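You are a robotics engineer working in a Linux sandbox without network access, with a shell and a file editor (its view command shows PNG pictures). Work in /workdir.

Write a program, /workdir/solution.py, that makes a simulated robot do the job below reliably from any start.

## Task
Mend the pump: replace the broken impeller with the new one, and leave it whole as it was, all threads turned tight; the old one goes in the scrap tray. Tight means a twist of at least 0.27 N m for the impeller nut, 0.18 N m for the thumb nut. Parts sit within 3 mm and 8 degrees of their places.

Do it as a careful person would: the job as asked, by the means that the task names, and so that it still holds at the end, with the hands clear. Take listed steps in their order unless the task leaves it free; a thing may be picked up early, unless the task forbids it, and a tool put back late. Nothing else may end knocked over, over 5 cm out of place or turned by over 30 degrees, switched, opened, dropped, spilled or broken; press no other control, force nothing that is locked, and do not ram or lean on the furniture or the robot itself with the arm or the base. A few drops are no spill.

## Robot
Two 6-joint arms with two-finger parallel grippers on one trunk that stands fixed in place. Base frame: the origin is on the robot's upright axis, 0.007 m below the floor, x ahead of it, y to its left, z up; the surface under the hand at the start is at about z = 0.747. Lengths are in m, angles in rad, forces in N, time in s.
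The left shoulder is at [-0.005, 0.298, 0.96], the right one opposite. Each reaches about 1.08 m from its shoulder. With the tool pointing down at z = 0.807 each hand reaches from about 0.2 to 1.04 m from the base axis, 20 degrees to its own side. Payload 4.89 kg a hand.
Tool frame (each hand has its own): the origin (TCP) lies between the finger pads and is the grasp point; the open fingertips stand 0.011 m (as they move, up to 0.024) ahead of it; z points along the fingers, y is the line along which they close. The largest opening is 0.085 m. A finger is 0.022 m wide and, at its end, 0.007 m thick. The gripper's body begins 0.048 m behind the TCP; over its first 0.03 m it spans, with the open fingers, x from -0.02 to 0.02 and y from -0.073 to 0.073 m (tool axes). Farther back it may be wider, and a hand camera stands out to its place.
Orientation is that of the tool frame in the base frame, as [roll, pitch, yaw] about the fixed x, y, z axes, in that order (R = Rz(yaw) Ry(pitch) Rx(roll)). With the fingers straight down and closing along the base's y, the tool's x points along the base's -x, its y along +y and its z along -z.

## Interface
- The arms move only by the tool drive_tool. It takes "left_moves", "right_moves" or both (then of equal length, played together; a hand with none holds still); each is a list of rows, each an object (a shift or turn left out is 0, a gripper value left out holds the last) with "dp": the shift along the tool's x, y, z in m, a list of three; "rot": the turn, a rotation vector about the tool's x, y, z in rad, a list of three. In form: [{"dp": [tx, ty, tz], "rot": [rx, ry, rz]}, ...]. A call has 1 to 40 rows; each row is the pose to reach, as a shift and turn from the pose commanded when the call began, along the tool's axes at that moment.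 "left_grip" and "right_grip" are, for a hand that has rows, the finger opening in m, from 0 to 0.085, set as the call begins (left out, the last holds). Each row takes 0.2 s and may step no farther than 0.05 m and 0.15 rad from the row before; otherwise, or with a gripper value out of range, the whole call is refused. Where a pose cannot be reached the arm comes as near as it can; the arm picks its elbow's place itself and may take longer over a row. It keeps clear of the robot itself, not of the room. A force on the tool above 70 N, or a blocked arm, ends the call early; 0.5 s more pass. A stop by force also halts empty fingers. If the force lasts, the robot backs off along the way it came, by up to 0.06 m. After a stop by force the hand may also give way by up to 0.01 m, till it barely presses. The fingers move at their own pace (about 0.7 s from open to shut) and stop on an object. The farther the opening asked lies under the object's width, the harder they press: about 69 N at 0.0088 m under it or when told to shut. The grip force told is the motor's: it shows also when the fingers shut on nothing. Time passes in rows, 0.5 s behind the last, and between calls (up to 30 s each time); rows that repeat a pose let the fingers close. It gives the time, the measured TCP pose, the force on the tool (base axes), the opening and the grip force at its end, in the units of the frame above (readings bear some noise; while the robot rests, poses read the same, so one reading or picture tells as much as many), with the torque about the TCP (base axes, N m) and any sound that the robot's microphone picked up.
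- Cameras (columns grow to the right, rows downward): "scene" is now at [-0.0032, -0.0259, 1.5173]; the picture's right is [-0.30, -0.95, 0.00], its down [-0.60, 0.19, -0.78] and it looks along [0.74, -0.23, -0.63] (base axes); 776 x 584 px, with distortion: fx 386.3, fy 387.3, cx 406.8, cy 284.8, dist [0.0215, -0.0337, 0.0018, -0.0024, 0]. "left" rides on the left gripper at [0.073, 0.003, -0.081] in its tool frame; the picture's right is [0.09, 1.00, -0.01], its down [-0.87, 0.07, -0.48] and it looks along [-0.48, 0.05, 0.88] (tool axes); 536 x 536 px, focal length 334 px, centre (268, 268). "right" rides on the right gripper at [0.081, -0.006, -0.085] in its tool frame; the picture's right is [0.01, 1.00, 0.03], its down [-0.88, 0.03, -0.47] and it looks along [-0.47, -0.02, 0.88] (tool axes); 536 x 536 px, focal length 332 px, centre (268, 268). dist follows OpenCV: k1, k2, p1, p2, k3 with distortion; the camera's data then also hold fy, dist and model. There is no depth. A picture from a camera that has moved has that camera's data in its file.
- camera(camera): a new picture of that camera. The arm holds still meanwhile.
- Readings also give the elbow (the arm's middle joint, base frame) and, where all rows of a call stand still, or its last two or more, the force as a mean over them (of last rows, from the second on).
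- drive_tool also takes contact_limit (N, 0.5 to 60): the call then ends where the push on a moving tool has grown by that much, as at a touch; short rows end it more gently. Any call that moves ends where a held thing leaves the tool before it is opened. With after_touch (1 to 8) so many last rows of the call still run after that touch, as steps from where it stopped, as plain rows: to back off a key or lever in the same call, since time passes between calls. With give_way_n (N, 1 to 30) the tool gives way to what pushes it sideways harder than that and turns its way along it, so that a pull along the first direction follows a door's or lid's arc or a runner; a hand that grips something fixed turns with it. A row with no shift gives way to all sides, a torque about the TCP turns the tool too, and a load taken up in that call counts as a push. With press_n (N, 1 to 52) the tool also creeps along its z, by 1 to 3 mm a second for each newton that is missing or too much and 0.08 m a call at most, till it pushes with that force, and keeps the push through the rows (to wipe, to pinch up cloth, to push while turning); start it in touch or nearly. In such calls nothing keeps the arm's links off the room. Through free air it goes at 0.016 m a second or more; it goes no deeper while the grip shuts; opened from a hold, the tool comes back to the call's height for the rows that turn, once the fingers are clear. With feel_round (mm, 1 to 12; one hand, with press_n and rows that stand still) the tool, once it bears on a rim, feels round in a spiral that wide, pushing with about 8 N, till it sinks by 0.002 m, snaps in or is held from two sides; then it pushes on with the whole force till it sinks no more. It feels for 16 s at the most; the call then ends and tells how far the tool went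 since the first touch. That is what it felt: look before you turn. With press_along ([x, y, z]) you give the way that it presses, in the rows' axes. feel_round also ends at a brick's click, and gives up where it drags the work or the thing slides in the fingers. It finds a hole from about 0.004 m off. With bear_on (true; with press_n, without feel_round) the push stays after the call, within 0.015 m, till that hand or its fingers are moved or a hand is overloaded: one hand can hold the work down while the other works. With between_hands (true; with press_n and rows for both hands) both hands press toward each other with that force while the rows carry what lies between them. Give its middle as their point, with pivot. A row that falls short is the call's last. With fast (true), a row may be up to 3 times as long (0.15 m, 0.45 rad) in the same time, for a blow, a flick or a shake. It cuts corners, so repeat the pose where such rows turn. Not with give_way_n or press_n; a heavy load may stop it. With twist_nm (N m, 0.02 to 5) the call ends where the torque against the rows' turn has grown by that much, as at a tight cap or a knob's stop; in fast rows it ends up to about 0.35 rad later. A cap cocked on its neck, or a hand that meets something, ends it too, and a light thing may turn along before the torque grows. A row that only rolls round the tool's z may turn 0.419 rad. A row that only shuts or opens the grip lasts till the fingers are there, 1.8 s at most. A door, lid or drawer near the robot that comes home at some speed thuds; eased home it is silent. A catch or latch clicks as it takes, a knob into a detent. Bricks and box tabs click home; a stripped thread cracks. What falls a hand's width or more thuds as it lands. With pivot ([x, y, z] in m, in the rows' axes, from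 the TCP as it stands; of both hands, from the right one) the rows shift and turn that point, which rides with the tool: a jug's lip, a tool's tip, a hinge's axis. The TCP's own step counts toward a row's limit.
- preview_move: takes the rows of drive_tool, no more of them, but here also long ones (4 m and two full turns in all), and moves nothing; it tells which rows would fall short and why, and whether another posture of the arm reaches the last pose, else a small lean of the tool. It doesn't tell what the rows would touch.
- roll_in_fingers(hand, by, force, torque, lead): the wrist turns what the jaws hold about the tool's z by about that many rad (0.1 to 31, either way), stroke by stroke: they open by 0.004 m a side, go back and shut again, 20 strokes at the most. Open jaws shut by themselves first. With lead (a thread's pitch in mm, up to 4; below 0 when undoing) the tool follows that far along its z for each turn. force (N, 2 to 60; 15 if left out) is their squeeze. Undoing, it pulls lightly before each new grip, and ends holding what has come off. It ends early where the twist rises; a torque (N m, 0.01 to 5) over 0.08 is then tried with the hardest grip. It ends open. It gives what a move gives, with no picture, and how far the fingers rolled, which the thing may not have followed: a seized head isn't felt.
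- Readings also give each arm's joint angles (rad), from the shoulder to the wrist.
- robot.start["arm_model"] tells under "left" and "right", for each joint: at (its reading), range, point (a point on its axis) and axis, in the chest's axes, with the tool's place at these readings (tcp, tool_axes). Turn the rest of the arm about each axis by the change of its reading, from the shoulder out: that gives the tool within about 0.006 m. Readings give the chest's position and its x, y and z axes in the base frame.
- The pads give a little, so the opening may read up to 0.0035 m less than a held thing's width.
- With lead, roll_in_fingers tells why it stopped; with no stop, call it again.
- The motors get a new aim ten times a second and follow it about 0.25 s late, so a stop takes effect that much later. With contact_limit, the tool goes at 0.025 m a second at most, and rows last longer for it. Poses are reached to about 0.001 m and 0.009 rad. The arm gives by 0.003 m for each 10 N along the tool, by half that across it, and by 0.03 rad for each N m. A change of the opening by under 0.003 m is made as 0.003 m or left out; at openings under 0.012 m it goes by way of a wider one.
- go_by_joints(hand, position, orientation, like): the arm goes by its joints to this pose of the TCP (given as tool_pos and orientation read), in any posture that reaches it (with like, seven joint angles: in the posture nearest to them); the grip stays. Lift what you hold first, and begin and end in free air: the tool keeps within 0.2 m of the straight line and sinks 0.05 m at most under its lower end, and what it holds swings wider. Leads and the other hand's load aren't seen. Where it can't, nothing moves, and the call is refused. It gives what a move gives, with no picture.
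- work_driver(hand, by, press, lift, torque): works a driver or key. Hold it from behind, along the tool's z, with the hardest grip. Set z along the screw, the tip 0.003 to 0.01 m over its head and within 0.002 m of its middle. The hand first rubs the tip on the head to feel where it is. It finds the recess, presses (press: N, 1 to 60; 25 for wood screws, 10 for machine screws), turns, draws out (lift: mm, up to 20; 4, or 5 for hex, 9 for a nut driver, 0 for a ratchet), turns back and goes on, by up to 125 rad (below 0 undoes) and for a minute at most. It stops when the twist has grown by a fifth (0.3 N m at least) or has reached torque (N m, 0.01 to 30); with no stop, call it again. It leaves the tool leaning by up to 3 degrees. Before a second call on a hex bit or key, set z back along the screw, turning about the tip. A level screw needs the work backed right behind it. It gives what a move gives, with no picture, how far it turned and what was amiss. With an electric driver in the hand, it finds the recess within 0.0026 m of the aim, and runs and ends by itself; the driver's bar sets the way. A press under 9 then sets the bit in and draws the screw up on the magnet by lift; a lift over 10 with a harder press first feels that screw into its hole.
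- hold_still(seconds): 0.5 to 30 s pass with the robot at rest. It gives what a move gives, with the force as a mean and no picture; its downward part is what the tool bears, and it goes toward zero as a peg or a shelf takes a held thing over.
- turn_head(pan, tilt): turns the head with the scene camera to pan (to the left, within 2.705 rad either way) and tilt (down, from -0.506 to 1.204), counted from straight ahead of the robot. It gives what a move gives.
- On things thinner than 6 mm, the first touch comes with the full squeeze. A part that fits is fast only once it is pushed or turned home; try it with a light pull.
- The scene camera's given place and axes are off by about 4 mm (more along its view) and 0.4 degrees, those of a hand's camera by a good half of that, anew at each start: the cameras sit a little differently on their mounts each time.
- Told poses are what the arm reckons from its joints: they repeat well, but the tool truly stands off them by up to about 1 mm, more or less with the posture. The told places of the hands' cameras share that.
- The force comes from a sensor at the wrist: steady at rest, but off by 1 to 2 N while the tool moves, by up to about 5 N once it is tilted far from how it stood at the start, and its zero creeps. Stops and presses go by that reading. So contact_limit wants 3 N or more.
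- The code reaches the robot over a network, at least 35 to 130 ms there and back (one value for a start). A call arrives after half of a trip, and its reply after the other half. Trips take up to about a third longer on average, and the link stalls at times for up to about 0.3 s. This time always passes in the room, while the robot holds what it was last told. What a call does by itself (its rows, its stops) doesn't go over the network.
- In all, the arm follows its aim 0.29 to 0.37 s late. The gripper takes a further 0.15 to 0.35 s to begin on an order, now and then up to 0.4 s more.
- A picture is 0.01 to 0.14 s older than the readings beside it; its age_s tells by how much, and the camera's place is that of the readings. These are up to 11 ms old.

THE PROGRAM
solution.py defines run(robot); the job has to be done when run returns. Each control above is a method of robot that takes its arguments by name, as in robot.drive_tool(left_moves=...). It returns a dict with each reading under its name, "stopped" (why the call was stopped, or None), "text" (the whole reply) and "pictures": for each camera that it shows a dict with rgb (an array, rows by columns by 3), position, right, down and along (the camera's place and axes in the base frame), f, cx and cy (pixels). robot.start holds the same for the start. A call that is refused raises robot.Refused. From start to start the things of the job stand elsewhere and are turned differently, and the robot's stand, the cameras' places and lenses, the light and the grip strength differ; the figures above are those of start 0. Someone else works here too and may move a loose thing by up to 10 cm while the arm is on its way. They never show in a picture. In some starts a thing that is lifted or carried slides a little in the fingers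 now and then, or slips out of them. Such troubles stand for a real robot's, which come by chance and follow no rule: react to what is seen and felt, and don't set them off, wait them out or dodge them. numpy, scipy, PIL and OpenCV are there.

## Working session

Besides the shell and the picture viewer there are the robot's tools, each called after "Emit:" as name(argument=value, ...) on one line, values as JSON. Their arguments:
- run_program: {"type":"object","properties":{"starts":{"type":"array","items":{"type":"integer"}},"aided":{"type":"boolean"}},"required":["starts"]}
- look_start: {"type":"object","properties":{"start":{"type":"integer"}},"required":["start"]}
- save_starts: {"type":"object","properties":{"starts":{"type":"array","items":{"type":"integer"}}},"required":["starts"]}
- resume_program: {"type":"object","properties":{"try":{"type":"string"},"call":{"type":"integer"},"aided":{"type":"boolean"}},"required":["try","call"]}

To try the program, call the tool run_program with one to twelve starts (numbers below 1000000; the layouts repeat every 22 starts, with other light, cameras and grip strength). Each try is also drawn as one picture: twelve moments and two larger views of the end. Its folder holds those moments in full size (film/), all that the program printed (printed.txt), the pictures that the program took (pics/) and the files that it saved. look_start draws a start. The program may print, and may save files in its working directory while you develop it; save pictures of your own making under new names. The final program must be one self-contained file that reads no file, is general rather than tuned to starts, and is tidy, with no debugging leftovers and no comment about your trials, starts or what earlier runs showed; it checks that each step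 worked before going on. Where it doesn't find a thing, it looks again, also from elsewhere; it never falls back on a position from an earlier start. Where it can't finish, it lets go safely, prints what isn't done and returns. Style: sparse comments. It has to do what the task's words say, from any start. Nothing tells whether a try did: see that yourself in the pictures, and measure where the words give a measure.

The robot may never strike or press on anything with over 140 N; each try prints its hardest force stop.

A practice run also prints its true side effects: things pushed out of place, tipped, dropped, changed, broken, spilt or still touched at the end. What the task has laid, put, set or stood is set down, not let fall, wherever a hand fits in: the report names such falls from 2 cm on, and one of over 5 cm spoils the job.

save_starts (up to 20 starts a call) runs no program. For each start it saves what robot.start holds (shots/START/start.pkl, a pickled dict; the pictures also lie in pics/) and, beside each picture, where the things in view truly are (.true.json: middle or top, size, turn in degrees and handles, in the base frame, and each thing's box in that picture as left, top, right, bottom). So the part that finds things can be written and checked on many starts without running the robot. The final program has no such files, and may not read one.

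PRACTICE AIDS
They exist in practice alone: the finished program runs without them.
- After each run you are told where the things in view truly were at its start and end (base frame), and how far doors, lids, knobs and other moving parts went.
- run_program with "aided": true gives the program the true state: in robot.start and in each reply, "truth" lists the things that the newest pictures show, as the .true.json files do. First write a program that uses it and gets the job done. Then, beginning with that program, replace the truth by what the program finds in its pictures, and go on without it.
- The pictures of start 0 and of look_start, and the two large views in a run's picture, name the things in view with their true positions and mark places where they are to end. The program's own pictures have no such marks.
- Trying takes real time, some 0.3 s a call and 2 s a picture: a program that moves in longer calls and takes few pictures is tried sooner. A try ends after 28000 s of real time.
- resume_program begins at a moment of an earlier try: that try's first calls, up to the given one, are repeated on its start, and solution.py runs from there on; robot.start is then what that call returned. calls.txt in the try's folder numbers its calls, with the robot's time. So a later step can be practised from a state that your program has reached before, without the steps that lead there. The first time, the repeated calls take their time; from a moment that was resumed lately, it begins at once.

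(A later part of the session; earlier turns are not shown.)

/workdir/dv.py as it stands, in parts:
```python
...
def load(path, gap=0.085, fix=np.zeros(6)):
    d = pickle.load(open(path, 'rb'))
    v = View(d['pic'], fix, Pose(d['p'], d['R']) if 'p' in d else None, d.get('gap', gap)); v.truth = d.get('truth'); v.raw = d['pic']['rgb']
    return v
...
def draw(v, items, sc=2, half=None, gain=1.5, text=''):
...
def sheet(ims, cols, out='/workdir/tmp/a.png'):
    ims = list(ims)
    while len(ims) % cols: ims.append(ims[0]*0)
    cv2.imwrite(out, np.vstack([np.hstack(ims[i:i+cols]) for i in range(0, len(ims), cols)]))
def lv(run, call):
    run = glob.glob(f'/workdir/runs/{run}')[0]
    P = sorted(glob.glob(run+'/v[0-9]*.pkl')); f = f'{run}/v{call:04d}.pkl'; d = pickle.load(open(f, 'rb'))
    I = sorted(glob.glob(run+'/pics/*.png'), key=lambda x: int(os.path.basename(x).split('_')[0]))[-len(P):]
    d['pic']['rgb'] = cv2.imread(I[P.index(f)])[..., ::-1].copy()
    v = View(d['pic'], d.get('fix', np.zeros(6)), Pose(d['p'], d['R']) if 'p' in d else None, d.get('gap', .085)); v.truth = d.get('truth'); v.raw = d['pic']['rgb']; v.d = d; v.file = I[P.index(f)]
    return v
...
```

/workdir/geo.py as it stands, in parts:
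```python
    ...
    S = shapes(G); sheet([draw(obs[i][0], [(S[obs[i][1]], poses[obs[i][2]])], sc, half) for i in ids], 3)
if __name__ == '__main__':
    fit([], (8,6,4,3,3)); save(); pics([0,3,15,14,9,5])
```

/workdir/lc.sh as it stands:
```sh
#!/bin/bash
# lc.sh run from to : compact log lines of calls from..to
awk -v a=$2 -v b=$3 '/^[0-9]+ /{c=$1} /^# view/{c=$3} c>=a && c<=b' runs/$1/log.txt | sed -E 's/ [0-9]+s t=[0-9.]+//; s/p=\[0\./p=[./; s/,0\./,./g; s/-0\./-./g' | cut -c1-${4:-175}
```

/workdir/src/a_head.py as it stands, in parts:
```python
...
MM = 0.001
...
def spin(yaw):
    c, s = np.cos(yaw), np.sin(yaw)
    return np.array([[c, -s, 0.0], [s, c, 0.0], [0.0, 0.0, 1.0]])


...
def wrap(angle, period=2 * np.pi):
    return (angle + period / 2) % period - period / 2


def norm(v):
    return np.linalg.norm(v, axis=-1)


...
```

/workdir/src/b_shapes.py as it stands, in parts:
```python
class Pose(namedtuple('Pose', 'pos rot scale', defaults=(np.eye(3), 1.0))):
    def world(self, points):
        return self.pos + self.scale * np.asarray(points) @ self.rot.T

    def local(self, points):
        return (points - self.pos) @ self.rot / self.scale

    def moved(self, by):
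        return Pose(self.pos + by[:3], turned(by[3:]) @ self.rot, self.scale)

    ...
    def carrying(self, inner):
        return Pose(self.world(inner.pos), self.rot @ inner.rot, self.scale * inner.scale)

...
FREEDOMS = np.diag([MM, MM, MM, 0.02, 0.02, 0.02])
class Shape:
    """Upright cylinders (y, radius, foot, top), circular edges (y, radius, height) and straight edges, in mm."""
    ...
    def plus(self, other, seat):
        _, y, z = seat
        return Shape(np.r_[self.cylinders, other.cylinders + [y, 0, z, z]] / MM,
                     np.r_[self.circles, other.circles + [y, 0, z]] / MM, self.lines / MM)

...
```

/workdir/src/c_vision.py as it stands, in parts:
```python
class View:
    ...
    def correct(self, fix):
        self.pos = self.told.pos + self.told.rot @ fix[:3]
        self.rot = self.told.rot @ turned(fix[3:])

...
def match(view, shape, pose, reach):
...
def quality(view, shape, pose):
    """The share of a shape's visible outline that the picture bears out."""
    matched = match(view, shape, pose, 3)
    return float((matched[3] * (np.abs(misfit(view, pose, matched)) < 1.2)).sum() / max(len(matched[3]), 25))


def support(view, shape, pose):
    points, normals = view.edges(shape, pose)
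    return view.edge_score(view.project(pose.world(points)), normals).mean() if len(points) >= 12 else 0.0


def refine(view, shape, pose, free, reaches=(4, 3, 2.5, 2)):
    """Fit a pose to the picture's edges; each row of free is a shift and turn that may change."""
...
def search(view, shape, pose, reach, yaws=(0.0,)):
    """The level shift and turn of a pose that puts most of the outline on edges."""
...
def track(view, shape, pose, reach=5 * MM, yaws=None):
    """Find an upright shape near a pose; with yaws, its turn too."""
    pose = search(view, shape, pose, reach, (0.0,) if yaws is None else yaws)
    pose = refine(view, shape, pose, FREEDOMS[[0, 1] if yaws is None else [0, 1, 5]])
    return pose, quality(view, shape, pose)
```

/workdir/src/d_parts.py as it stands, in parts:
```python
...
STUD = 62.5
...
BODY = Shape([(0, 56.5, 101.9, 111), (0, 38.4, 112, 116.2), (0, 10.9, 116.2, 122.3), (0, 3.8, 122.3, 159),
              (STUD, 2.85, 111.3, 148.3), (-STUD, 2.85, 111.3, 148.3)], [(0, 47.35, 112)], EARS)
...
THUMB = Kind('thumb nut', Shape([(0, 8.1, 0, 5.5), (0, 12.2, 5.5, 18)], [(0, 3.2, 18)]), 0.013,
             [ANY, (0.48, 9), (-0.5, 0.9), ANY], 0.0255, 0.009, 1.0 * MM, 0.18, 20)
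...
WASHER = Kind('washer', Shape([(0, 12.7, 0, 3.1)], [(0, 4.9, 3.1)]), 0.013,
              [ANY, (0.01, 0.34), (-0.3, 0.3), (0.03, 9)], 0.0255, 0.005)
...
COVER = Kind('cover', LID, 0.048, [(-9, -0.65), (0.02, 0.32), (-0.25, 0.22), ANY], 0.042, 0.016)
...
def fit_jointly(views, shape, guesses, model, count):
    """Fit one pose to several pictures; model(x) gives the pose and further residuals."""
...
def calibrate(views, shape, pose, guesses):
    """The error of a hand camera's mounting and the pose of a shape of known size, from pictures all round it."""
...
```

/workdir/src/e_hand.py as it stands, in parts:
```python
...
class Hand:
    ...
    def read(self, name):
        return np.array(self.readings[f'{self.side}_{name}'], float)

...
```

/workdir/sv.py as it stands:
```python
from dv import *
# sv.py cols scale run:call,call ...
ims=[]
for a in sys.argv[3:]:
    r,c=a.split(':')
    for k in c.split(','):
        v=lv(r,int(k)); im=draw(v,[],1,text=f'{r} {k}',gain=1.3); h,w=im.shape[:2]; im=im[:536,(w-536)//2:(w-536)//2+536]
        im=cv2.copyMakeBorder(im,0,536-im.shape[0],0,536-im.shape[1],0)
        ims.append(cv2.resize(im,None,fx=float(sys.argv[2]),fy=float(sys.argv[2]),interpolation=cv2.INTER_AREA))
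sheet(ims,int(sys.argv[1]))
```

```bash
cd /workdir && f(){ ./lc.sh "$@" | sed -E 's/ e=\[[^]]*\] z=\[[^]]*\]//; s/ Tz=[-.0-9]+//; s/stopped in row ([0-9]+) \([a-z]+ hand\): (.{22}).*/\1 \2/' | grep -v '# view'; echo; }; f 022_start29 391 394; f 022_start29 497 499; f 022_start34 65 67;  f 022_start34 215 216; f 022_start34 240 241; f 022_start35 417 418; f 022_start28 381 384; grep -h '^# fix\|^# scale' runs/022_start28/log.txt; grep '^# view' runs/022_start29/log.txt | awk '$3>390{printf "%s ",$3}'; echo;  grep '^# view' runs/022_start28/log.txt | awk '$3>337{printf "%s ",$3}'
```

```text
391 clasp.grip.work r p=[.4935,-.2012,.759] roll=-.59 F=[0.3,-.4,1.0] g=0.0224 gf=31.0
392 fetch.pick.go r p=[.4932,-.2011,.7794] roll=-.59 F=[0.1,-.5,-.5] g=0.0224 gf=31.2
# held impeller nut [-.037,.000,26.7] seen [0.234,-.056,.001] -.000 q 0.795
394 inspect_pump.travel.go r p=[.493,-.2013,.933] roll=-.59 F=[0.7,-.5,.2] g=0.0177 gf=0.0
      > 4 the held thing left th
# HITCH the impeller nut slipped out of the fingers

# held impeller nut [0.538,-.000,26.8] seen [2.65,-.154,-.006] 0.000 q 0.560
498 inspect_pump.travel.go r p=[.4929,-.2015,.9338] roll=-.60 F=[0.0,-.7,-.1] g=0.0236 gf=49.9
499 inspect_pump.travel.go r p=[.7248,-.185,.9358] roll=0.17 F=[0.0,-.2,.5] g=0.0172 gf=0.1
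      > heard: thud
      > 7 the held thing left th
# HITCH the impeller nut slipped out of the fingers

65 undo.stroke.work l p=[.7123,.0854,.9118] roll=-2.90 F=[0.1,-.4,-.3] g=0.0239 gf=30.2
66 undo.tug.work l p=[.7122,.0854,.9144] roll=-2.90 F=[-.1,-.7,-.3] g=0.0239 gf=30.2
67 remove.take_off.go l p=[.7121,.0852,.9213] roll=-2.90 F=[-.3,-.3,-.4] g=0.0176 gf=0.7
# HITCH the thumb nut slipped out of the fingers

216 set_down.travel.go l p=[.4525,.0826,.9396] roll=-.45 F=[0.3,-.1,-.1] g=0.018 gf=0.0
      > heard: thud
      > 7 the held thing left th
# HITCH the impeller nut slipped out of the fingers

240 set_down.travel.go l p=[.7112,.0242,.9373] roll=0.99 F=[-.2,-.5,-.7] g=0.0236 gf=31.5
241 set_down.travel.go l p=[.584,.0016,.9366] roll=0.25 F=[0.1,.1,-.3] g=0.0167 gf=0.0
      > heard: thud
      > 5 the held thing left th
# HITCH the washer slipped out of the fingers

417 clasp.grip.work r p=[.5882,-.2159,.7748] roll=-.65 F=[0.8,.2,.6] g=0.0243 gf=32.1
418 fetch.pick.go r p=[.5884,-.2159,.7944] roll=-.65 F=[0.7,.5,.1] g=0.0147 gf=0.1
      > 4 the held thing left th
# HITCH the impeller nut slipped out of the fingers

381 fetch.pick.go r p=[.507,-.0519,.7891] roll=-.33 F=[-.5,-.2,-.1] g=0.0224 gf=52.1
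# held washer [0.348,-.000,24.3] seen [2.65,.763,.001] -.000 q 0.918
383 inspect_pump.travel.go r p=[.5063,-.0523,.9376] roll=-.33 F=[-.4,-.4,.1] g=0.0224 gf=52.3
384 inspect_pump.travel.go r p=[.6217,-.0836,.9399] roll=-.41 F=[-.3,-1.3,.9] g=0.0163 gf=0.1
      > heard: thud
      > 4 the held thing left th
# HITCH the washer slipped out of the fingers

# scale 0.929 strain -0.076
# fix [0.178,-4.04,-5.27,-20.1,0.623,0.225] [750.4,-120.1,745.9] -9.26 q 0.613
393 398 400 403 405 408 416 417 428 440 444 446 448 457 468 472 474 476 485 497 502 504 508 512 523 527 529 531 
340 354 358 360 362 370 382 389 391 394 396 399 401 404 406 409 411 414 416 
```

```bash
cd /workdir && for r in runs/022_start* runs/020*; do echo $r $(grep -h '^# fix\|^# scale\|^# touch' $r/log.txt | sed 's/# //; s/strain.*//'); done | cut -c10-; python3 sv.py 4 0.6 022_start29:408,428,440,446 022_start28:362,391,396,416
```

```text
start26 touch 737.9 touch 890.8 scale 0.924 fix [0.131,1.033,-2.35,-3.58,0.374,0.371] [710.4,-235.7,737.9] -11.8 q 0.783
start27 touch 742.1 touch 898.4 scale 0.945 fix [-0.015,-1.85,-2.80,-1.79,0.177,-0.105] [769.7,-19.7,742.1] 1.91 q 0.765
start28 touch 745.9 touch 899.5 scale 0.929 fix [0.178,-4.04,-5.27,-20.1,0.623,0.225] [750.4,-120.1,745.9] -9.26 q 0.613
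start29 touch 732.3 touch 892.7 scale 0.970 fix [-3.32,0.327,-2.63,0.822,-2.10,-0.256] [776.6,-181.6,732.3] -10.1 q 0.765
start30 touch 740.5 touch 898.2 scale 0.953 fix [-2.41,-2.27,-2.72,-0.567,-0.078,0.173] [659.6,-179.0,740.5] -12.7 q 0.761
start31 touch 733.4 touch 889.2 scale 0.942 fix [0.614,-2.23,-1.16,-7.06,-0.145,-0.439] [763.5,-119.9,733.4] -6.68 q 0.770
start32 touch 742.7 touch 908.4 scale 1.002 touch 908.6 scale 1.003 fix [0.865,1.08,-0.989,-3.62,0.229,0.255] [792.1,4.36,742.7] -14.1 q 0.676
start33 touch 738.6 touch 903.4 scale 0.996 fix [-1.20,-1.43,-5.07,-6.36,0.760,0.043] [648.8,-203.8,738.6] -11.4 q 0.769
start34 touch 735.7 touch 899.3 scale 0.989 fix [1.81,0.133,0.176,1.46,-3.63,-1.09] [711.3,24.4,735.7] -1.41 q 0.780
start35 touch 747.4 touch 913.0 scale 1.001 touch 913.1 scale 1.002 fix [0.844,0.030,0.218,2.90,2.12,0.442] [796.8,-67.7,747.4] -1.16 q 0.694
start36 touch 736.1 touch 896.4 scale 0.969 fix [-0.483,-2.65,2.87,1.19,-3.73,0.070] [693.4,-61.0,736.1] 2.08 q 0.749
start37 touch 735.4 touch 888.2 scale 0.924 fix [-0.023,0.631,-3.55,-3.92,-0.499,-0.166] [733.0,159.7,735.4] 8.89 q 0.738
start0 touch 746.2 touch 911.6 scale 1.000 fix [1.53,0.310,-4.31,-1.22,0.477,0.353] [785.0,-293.0,746.2] -13.8 q 0.738
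start2 touch 731.0 touch 893.2 scale 0.981 fix [-0.347,0.926,2.13,1.75,-3.61,-0.183] [732.5,100.2,731.0] 3.33 q 0.791
start21 touch 730.1 touch 895.0 scale 0.997 touch 894.9 scale 0.996 fix [-0.871,-0.096,3.56,0.606,2.83,0.654] [789.6,43.0,730.1] 1.84 q 0.567
start25 touch 733.5 touch 891.3 scale 0.954 touch 891.2 scale 0.953 fix [-0.194,-1.66,-2.01,0.293,0.147,0.224] [774.7,-18.0,733.5] 2.79 q 0.781
```

View /workdir/tmp/a.png

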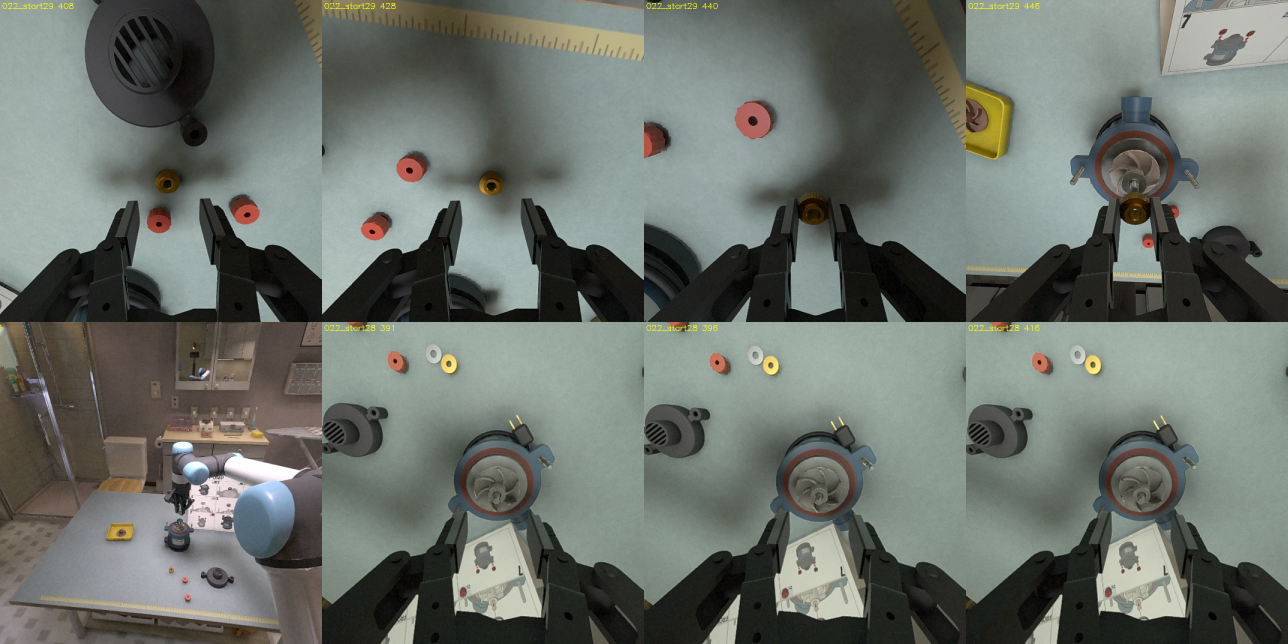

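```bash
cd /workdir && cat > t6.py <<'E'
import pickle,glob,re,sys,numpy as np
for run in sorted(glob.glob('runs/'+sys.argv[1])):
    last={}
    L=open(run+'/log.txt').read()
    out=[]
    for f in sorted(glob.glob(run+'/v0*.pkl')):
        d=pickle.load(open(f,'rb'))
        for t in d.get('truth') or []:
            n=t['name']
            if 'tilt' in t and n!='thumb nut':
                if abs(t['tilt']-last.get(n,0))>12: out.append(f"{d['call']}:{n} tilt {t['tilt']} at {t['centre']}")
                last[n]=t['tilt']
            elif n=='thumb nut' and t.get('tilt',0)>12: out.append(f"{d['call']}:{n} tilt {t['tilt']}")
    print(run[5:],out[:8])
E
python3 t6.py '02[02]*' | cut -c1-420; python3 -c "
import pickle
d=pickle.load(open('runs/022_start29/v0408.pkl','rb'))
for t in d['truth']: print(t)
" | cut -c1-420
```

```text
020_start0 []
020_start2 []
020_start21 []
020_start25 []
022_start26 []
022_start27 []
022_start28 []
022_start29 ['416:impeller nut tilt 180 at [0.598, -0.261, 0.758]']
022_start30 []
022_start31 []
022_start32 []
022_start33 []
022_start34 []
022_start35 []
022_start36 []
022_start37 []
```

```bash
cd /workdir && python3 -c "
import pickle
for c in (393,408,416,417,428,502,508,512):
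    d=pickle.load(open(f'runs/022_start29/v{c:04d}.pkl','rb'))
    print(c,[(t['name'],t.get('centre'),t.get('tilt')) for t in d['truth'] if 'impeller nut' in t['name']])
d=pickle.load(open('runs/022_start29/v0416.pkl','rb'))
for t in d['truth']: print(t)
" | cut -c1-330; python3 sv.py 3 0.8 022_start29:393,408,512
```

```text
393 [('impeller nut', [0.494, -0.201, 0.758], 0)]
408 []
416 [('impeller nut', [0.598, -0.261, 0.758], 180)]
417 [('impeller nut', [0.598, -0.261, 0.758], 180)]
428 [('impeller nut', [0.589, -0.111, 0.738], 180)]
502 []
508 []
512 []
{'name': 'spare sump pump', 'centre': [0.786, -0.183, 0.809], 'size': [0.148, 0.138, 0.154], 'yaw': -100.0, 'tilt': 0, 'foot_top_z': [0.732, 0.886]}
{'name': 'new impeller', 'centre': [0.777, -0.182, 0.862], 'size': [0.054, 0.052, 0.021], 'yaw': -100.0, 'tilt': 0, 'foot_top_z': [0.851, 0.872]}
{'name': 'impeller washer', 'centre': [0.777, -0.181, 0.874], 'size': [0.025, 0.025, 0.003], 'yaw': -161.0, 'tilt': 0, 'foot_top_z': [0.872, 0.875]}
{'name': 'intake cover', 'centre': [0.533, -0.34, 0.758], 'size': [0.14, 0.089, 0.052], 'yaw': -102.0, 'tilt': 0, 'foot_top_z': [0.732, 0.784]}
{'name': 'impeller nut', 'centre': [0.598, -0.261, 0.758], 'size': [0.024, 0.024, 0.012], 'yaw': 175.0, 'tilt': 180, 'foot_top_z': [0.752, 0.764]}
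{'name': 'thumb nut', 'centre': [0.566, -0.184, 0.741], 'size': [0.025, 0.025, 0.017], 'yaw': 121.0, 'tilt': 0, 'foot_top_z': [0.733, 0.75]}
{'name': 'thumb nut', 'centre': [0.635, -0.238, 0.741], 'size': [0.025, 0.025, 0.017], 'yaw': 68.0, 'tilt': 0, 'foot_top_z': [0.733, 0.75]}
{'name': 'broken impeller', 'centre': [0.865, 0.076, 0.747], 'size': [0.054, 0.052, 0.021], 'yaw': -56.0, 'tilt': 0, 'foot_top_z': [0.737, 0.758]}
{'name': 'scrap', 'top': [0.863, 0.076, 0.737], 'size': [0.12, 0.099], 'yaw': -120.0}
{'name': 'sump pump leaflet', 'centre': [0.957, -0.447, 0.862], 'size': [0.409, 0.188, 0.258], 'yaw': -94.0, 'tilt': 0, 'foot_top_z': [0.732, 0.991]}
{'name': 'scrap tray', 'centre': [0.863, 0.076, 0.746], 'size': [0.126, 0.105, 0.026], 'yaw': -120.0, 'tilt': 0, 'foot_top_z': [0.733, 0.759]}
```

View /workdir/tmp/a.png

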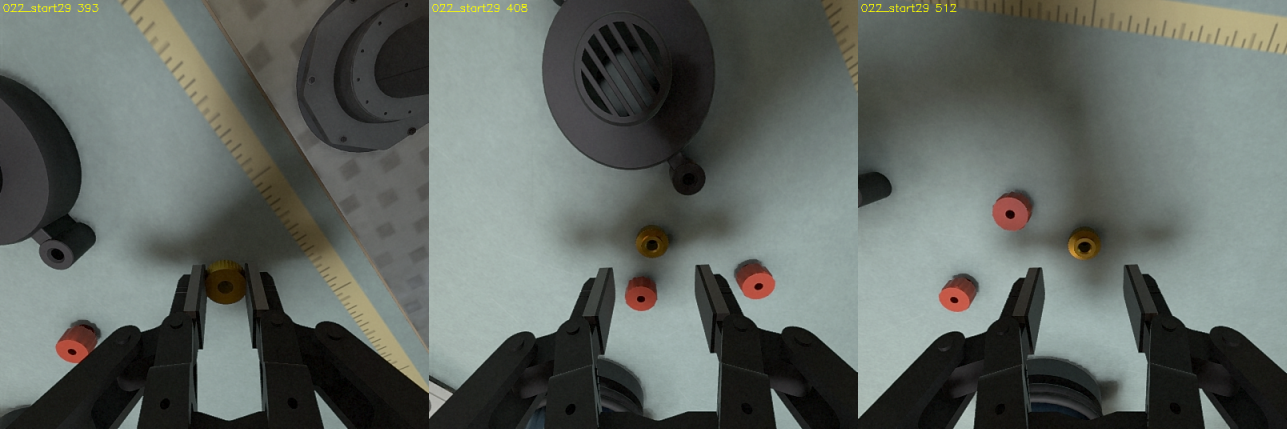

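```bash
cd /workdir && cat > t7.py <<'E'
from dv import *
import re
def cal(run):
    L=open(f'runs/{run}/log.txt').read(); i=L.index('# fix'); cs=[int(x) for x in re.findall(r'# view (\d+)',L[:i])][-4:]
    s=float(re.findall(r'# scale ([\d.]+)',L)[-1]); m=re.search(r'# fix \[(.*?)\] \[(.*?)\] (\S+)',L)
    pose=Pose(np.array(eval(m[2]))*MM,spin(np.radians(float(m[3]))),s)
    sh=BODY
    for k,seat in ((THUMB,[0,STUD,138.3]),(THUMB,[0,-STUD,138.3]),(COVER,[0,0,112])): sh=sh.plus(k.shape,np.array(seat)*MM)
    return [lv(run,c) for c in cs],sh,pose,np.array(eval(m[1]))*MM
if __name__=='__main__':
    views,sh,pose,fix=cal(sys.argv[1])
    g=[track(v,sh,pose,0.014,np.radians([-3,0,3])) for v in views]
    print([(np.round((p.pos-pose.pos)/MM,1),round(q,2)) for p,q in g])
    ims=[draw(v,[(sh,p)],2,260,text='guess') for v,(p,q) in zip(views,g)][:2]
    for v in views: v.correct(fix)
    ims+=[draw(v,[(sh,pose)],2,260,text='fix') for v in views][:2]
    sheet(ims,2)
    for v in views: v.correct(fix*0)
    f,p=calibrate(views,sh,pose,[p for p,q in g]); print(np.round(f/MM,1),[round(quality(v,sh,p),2) for v in views])
    print([(t['name'],t['size'],t['foot_top_z']) for t in views[0].truth if 'cover' in t['name']])
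E
python3 t7.py 022_start28
```

```text
[(array([-1.1, -1.2,  0. ]), 0.58), (array([ 2.4, -2.8,  0. ]), 0.55), (array([ 1.5, -2.5,  0. ]), 0.53), (array([0.4, 2.5, 0. ]), 0.49)]
[ -0.7  -4.3  -5.7 -20.5   4.2   0.8] [0.65, 0.62, 0.6, 0.62]
[('intake cover', [0.134, 0.086, 0.049], [0.85, 0.899])]
```

View /workdir/tmp/a.png

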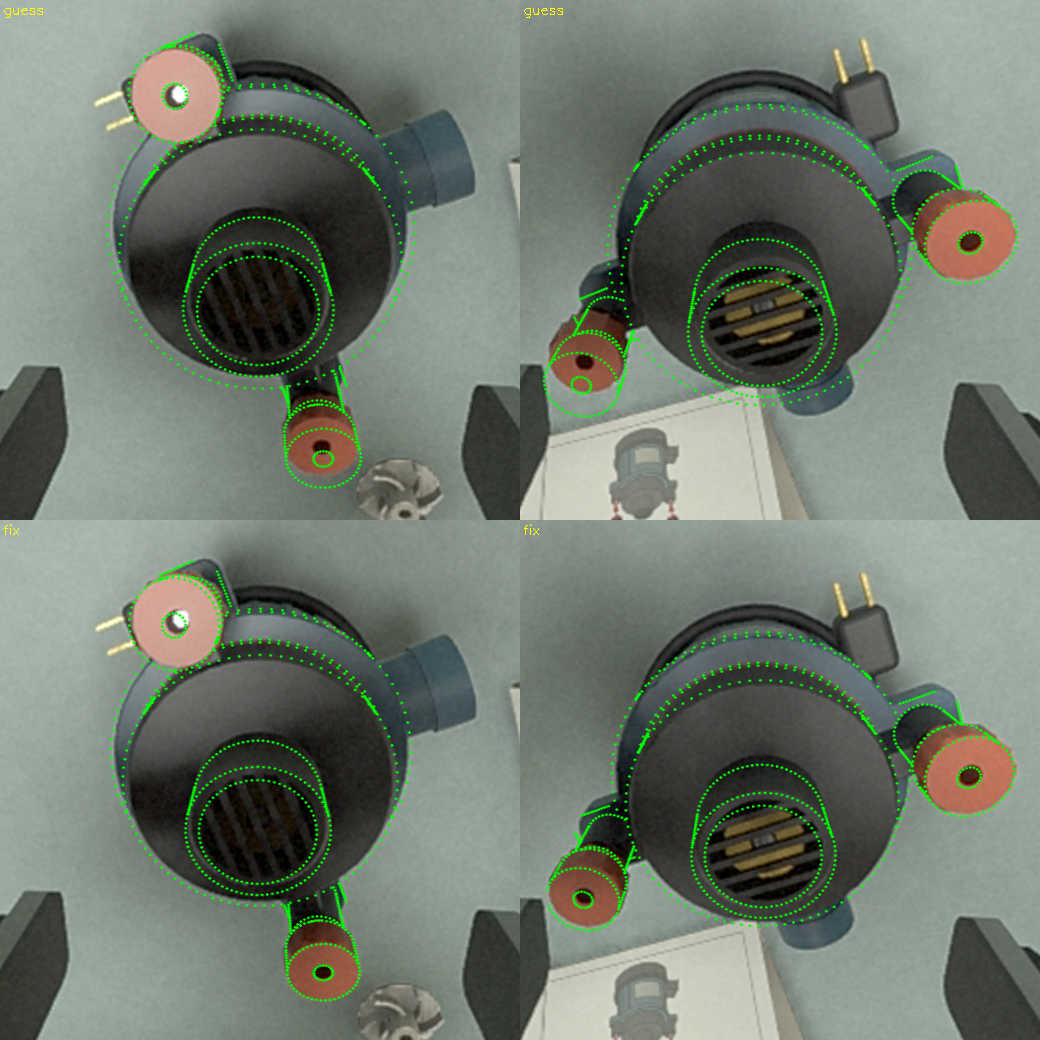

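```bash
cd /workdir && cat > t8.py <<'E'
from t7 import *
import time
def calibrate2(views, shape, pose):
    units = np.repeat([MM, 0.002], 3)
    def trial(fix, pose, reach):
        for view in views: view.correct(fix)
        guesses, clear = zip(*[track(view, shape, pose, reach, [0]) for view in views])
        return np.mean(clear), guesses
    res=[(trial(np.array([0,0,d,0,0,0])*MM,pose,0.012),d) for d in range(-12,13,4)]
    print('  ',[round(r[0][0],2) for r in res],end=' ')
    (q,guesses),d=max(res,key=lambda r:r[0][0])
    first=np.array([0,0,d,0,0,0])*MM
    def model(x):
        for view in views: view.correct(first+x[:6] * units)
        return pose.moved(x[6:] @ FREEDOMS[[0, 1, 5]]), 0.5 * x[:6]
    model(np.zeros(9))
    x = fit_jointly(views, shape, guesses, model, 9)
    return first+x[:6]*units, model(x)[0]
for run in sorted(glob.glob('runs/02[02]_*')):
    views,sh,pose,fix=cal(run[5:]); t=time.time()
    f,p=calibrate2(views,sh,pose)
    print(run[5:],np.round(f/MM,1),round(np.mean([quality(v,sh,p) for v in views]),2),np.round((f-fix)/MM)[:5],round(time.time()-t))
E
python3 t8.py 2>&1 | sed 's/np.float64//g; s/[()]//g' | cut -c1-170
```

```text
   [0.51, 0.59, 0.77, 0.57, 0.48, 0.42, 0.39] 020_start0 [ 1.5  0.8 -4.4  0.6  0.6  0.3] 0.74 [-0.  0. -0.  2.  0.] 2
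   [0.53, 0.55, 0.53, 0.72, 0.67, 0.54, 0.49] 020_start2 [-0.4  0.9  2.   1.6 -3.6 -0.2] 0.79 [-0. -0. -0. -0.  0.] 2
   [0.48, 0.5, 0.51, 0.52, 0.6, 0.65, 0.51] 020_start21 [-0.4 -0.1  6.5  1.8  1.8  0.7] 0.71 [ 0. -0.  3.  1. -1.] 2
   [0.53, 0.55, 0.68, 0.77, 0.59, 0.52, 0.48] 020_start25 [-0.2 -1.7 -1.9  0.3  0.2  0.2] 0.78 [-0. -0.  0.  0.  0.] 2
   [0.51, 0.59, 0.76, 0.61, 0.5, 0.46, 0.44] 022_start26 [ 0.2  1.  -2.3 -3.6  0.2  0.2] 0.78 [ 0. -0.  0.  0. -0.] 2
   [0.5, 0.56, 0.71, 0.64, 0.51, 0.46, 0.41] 022_start27 [-0.  -1.8 -2.9 -1.8  0.1 -0.1] 0.76 [ 0.  0. -0.  0. -0.] 2
   [0.59, 0.72, 0.6, 0.53, 0.46, 0.45, 0.4] 022_start28 [-0.1 -0.5 -7.5 -3.9 -1.9 -0.4] 0.75 [-0.  4. -2. 16. -2.] 2
   [0.52, 0.57, 0.72, 0.59, 0.5, 0.45, 0.41] 022_start29 [-3.3  0.4 -2.9  1.2 -2.5 -0.3] 0.76 [ 0.  0. -0.  0. -0.] 2
   [0.48, 0.53, 0.68, 0.7, 0.51, 0.43, 0.4] 022_start30 [-2.4 -2.3 -2.6 -0.7  0.   0.2] 0.76 [-0. -0.  0. -0.  0.] 2
   [0.48, 0.54, 0.62, 0.77, 0.55, 0.46, 0.43] 022_start31 [ 0.6 -2.2 -1.2 -7.  -0.1 -0.4] 0.77 [-0.  0. -0.  0.  0.] 2
   [0.43, 0.45, 0.61, 0.63, 0.49, 0.41, 0.38] 022_start32 [ 0.9  1.1 -1.  -3.6  0.2  0.3] 0.68 [ 0.  0. -0.  0. -0.] 2
   [0.52, 0.65, 0.78, 0.57, 0.5, 0.43, 0.4] 022_start33 [-1.2 -1.4 -5.  -6.1  0.6  0.1] 0.77 [ 0.  0.  0.  0. -0.] 2
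   [0.5, 0.53, 0.58, 0.78, 0.55, 0.49, 0.44] 022_start34 [ 1.8  0.1  0.2  1.5 -3.6 -1.1] 0.78 [-0.  0.  0.  0.  0.] 2
   [0.44, 0.46, 0.52, 0.68, 0.53, 0.43, 0.39] 022_start35 [0.8 0.1 0.1 3.  2.2 0.5] 0.7 [-0.  0. -0.  0.  0.] 2
   [0.48, 0.49, 0.54, 0.54, 0.74, 0.55, 0.49] 022_start36 [-1.1 -2.6  3.4  2.6 -0.4  0.6] 0.77 [-1.  0.  1.  1.  3.] 2
   [0.48, 0.61, 0.74, 0.52, 0.46, 0.42, 0.38] 022_start37 [ 0.   0.6 -3.6 -4.1 -0.6 -0.2] 0.74 [ 0. -0. -0. -0. -0.] 2
```

```bash
cd /workdir && cat > t9.py <<'E'
from dv import *
import re
def seats(pat):
    for run in sorted(glob.glob('runs/'+pat)):
        L=open(run+'/log.txt').read()
        if '# scale' not in L: continue
        s=float(re.findall(r'# scale ([\d.]+)',L)[-1]); vs=[]
        for l in L.split('\n'):
            if l.startswith('# view'): vs.append(int(l.split()[2]))
            elif l.startswith('# pump'):
                m=re.match(r'# pump \[(.*?)\] (\S+)',l); pose=Pose(np.array(eval(m[1]))*MM,spin(np.radians(float(m[2]))),s)
            elif l.startswith('# seat ') :
                yield run[5:],l[7:l.index(' rise')],vs[-2:],pose
if __name__=='__main__':
    ims=[];rows={0:[],1:[]}
    RIM=Shape([(0,12.7,0,3.1)]); HUB=Shape([(0,9.9,-3,0)])
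    for run,name,cs,pump in seats('02[02]_*'):
        if 'nut' in name or 'cover' in name: continue
        views=[lv(run,c) for c in cs]; seat=pump.carrying(Pose(np.array([0,0,.1443])))
        tr=[t for v in views for t in v.truth if 'washer' in t['name'] and norm(np.array(t['centre'])-seat.pos)<0.01]
        for v in views: v.blockers=[(BODY,pump)]
        trials=[seat.moved([0,0,r,0,0,0]) for r in np.arange(-3,4.1,.5)*MM]
        best=max(trials,key=lambda t:sum(support(v,WASHER.shape,t) for v in views))
        q=np.mean([quality(v,WASHER.shape,best) for v in views])
        fits=[refine(v,WASHER.shape,best,FREEDOMS[:2],(2.5,2)) for v in views]
        q2=np.mean([quality(v,WASHER.shape,f) for v,f in zip(views,fits)])
        sr=np.mean([support(v,RIM,f) for v,f in zip(views,fits)]); sw=np.mean([support(v,WASHER.shape,f) for v,f in zip(views,fits)])
        sh=np.mean([support(v,HUB,seat) for v in views])
        rows[int(bool(tr))].append((q,q2,sr,sw,sr-sh))
        if name=='washer' and (q<0.75): ims.append(draw(views[1],[(WASHER.shape,fits[1])],3,100,text=f'{run[-2:]} {cs[1]} {bool(tr)} {q:.2f}'))
    for k in rows: a=np.array(rows[k]); print(k,len(a),'\n',np.round(np.sort(a,0)[[0,1,2,len(a)//2,-3,-2,-1]].T,2))
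    sheet(ims,6)
E
python3 t9.py
```

```text
0 43 
 [[ 0.4   0.4   0.44  0.53  0.59  0.64  0.67]
 [ 0.42  0.45  0.46  0.54  0.63  0.66  0.67]
 [ 0.14  0.14  0.15  0.2   0.3   0.31  0.31]
 [ 0.18  0.18  0.19  0.25  0.3   0.3   0.3 ]
 [-0.29 -0.26 -0.25 -0.15 -0.05 -0.02  0.06]]
1 29 
 [[0.65 0.71 0.73 0.85 0.91 0.91 0.93]
 [0.68 0.72 0.75 0.87 0.9  0.91 0.91]
 [0.37 0.38 0.42 0.56 0.67 0.67 0.7 ]
 [0.37 0.4  0.41 0.53 0.63 0.65 0.67]
 [0.16 0.26 0.26 0.37 0.48 0.51 0.52]]
```

View /workdir/tmp/a.png

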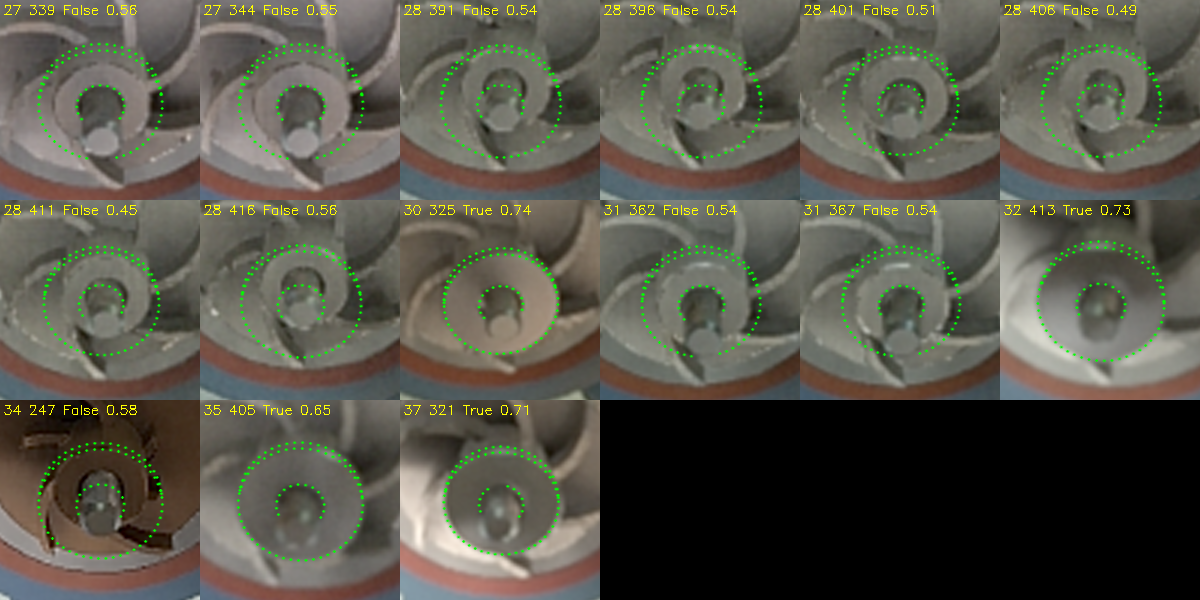

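```bash
cd /workdir && cat > t10.py <<'E'
from dv import *
import re
seen={}
def add(k,T):
    d=seen.setdefault(k,{})
    for t in T or []:
        if 'centre' in t: d.setdefault(t['name'],t)
for f in glob.glob('shots/*/pics/*.true.json'):
    T=json.load(open(f)); add(int(f.split('/')[1]),T if isinstance(T,list) else T.get('things'))
for run in glob.glob('runs/0*_start*'):
    for f in sorted(glob.glob(run+'/v0*.pkl'))[:60]:
        if os.path.getsize(f)<1e5: add(int(run.split('start')[1]),[t for t in pickle.load(open(f,'rb')).get('truth') or [] if 'leaflet' in t['name'] or int(f[-8:-4])<16])
names=set()
out={}
for k,d in sorted(seen.items()):
    names|=set(d)
    if 'intake cover' in d and 'sump pump leaflet' in d:
        c=d['intake cover']; P=Pose(np.array(c['centre']),spin(wrap(np.radians(c['yaw']+90),np.pi))); l=d['sump pump leaflet']
        L=Pose(np.array(l['centre']),spin(np.radians(l['yaw']))); cs=P.local(L.world([[a*l['size'][0]/2,-l['size'][1]/2,0] for a in (-1,1)]))
        out[k%22]=f"{k%22}: y{c['centre'][1]:.2f} "+str(np.round(cs[:,:2]*100).astype(int).tolist()).replace(' ','')
print(names); print('; '.join(v for k,v in sorted(out.items())))
E
python3 t10.py; grep -h '=== DONE' runs/022_start34/log.txt runs/022_start36/log.txt | awk '{printf "%s@%s ",$4,$(NF-1)}'; cat build.py | head -30
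```

```text
{'intake cover', 'sump pump leaflet', 'impeller nut', 'scrap tray', 'impeller washer', 'broken impeller', 'new impeller', 'thumb nut', 'spare sump pump'}
0: y-0.29 [[15,-10],[18,-51]]; 1: y-0.08 [[11,-4],[18,-45]]; 2: y0.10 [[13,-7],[20,-46]]; 3: y-0.02 [[18,-7],[22,-48]]; 4: y-0.24 [[24,-4],[15,-44]]; 5: y-0.02 [[16,-11],[18,-49]]; 6: y-0.12 [[12,-4],[10,-46]]; 7: y-0.18 [[11,-4],[15,-44]]; 8: y-0.18 [[13,-9],[23,-47]]; 9: y-0.12 [[12,-11],[25,-51]]; 10: y0.01 [[7,-17],[16,-55]]; 11: y-0.20 [[19,-5],[13,-46]]; 12: y0.03 [[7,-14],[8,-53]]; 13: y-0.06 [[20,-7],[19,-47]]; 14: y-0.06 [[10,-8],[10,-49]]; 15: y0.16 [[19,-5],[23,-46]]; 17: y-0.17 [[17,-7],[23,-45]]; 18: y-0.06 [[12,-6],[20,-47]]; 20: y-0.24 [[16,-7],[19,-47]]; 21: y0.02 [[16,-6],[22,-45]]
1@27 2@102 3@154 4@174 5@226 6@254 7@281 8@351 9@401 1@27 2@77 3@125 4@148 5@201 6@224 7@269 8@310 9@342 import glob, sys, base64, argparse
a = argparse.ArgumentParser(); a.add_argument('--final', action='store_true'); a.add_argument('--stop', type=int, default=99); a.add_argument('--state'); a.add_argument('--extra'); a.add_argument('--out', default='solution.py')
a = a.parse_args()
s = ''.join(open(f).read() for f in sorted(glob.glob('/workdir/src/[a-y]_*.py')))
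if a.final: s = ''.join(l for l in s.splitlines(True) if '#DBG' not in l)
else:
    s += f"\nSTOP = {a.stop}\nSTATE = {base64.b64encode(open(a.state,'rb').read()) if a.state else None!r}\n" + open('/workdir/src/z_dev.py').read()
    if a.extra: s += open(a.extra).read()
compile(s, 'solution.py', 'exec'); open('/workdir/' + a.out, 'w').write(s); print(len(s.splitlines()), 'lines')
```

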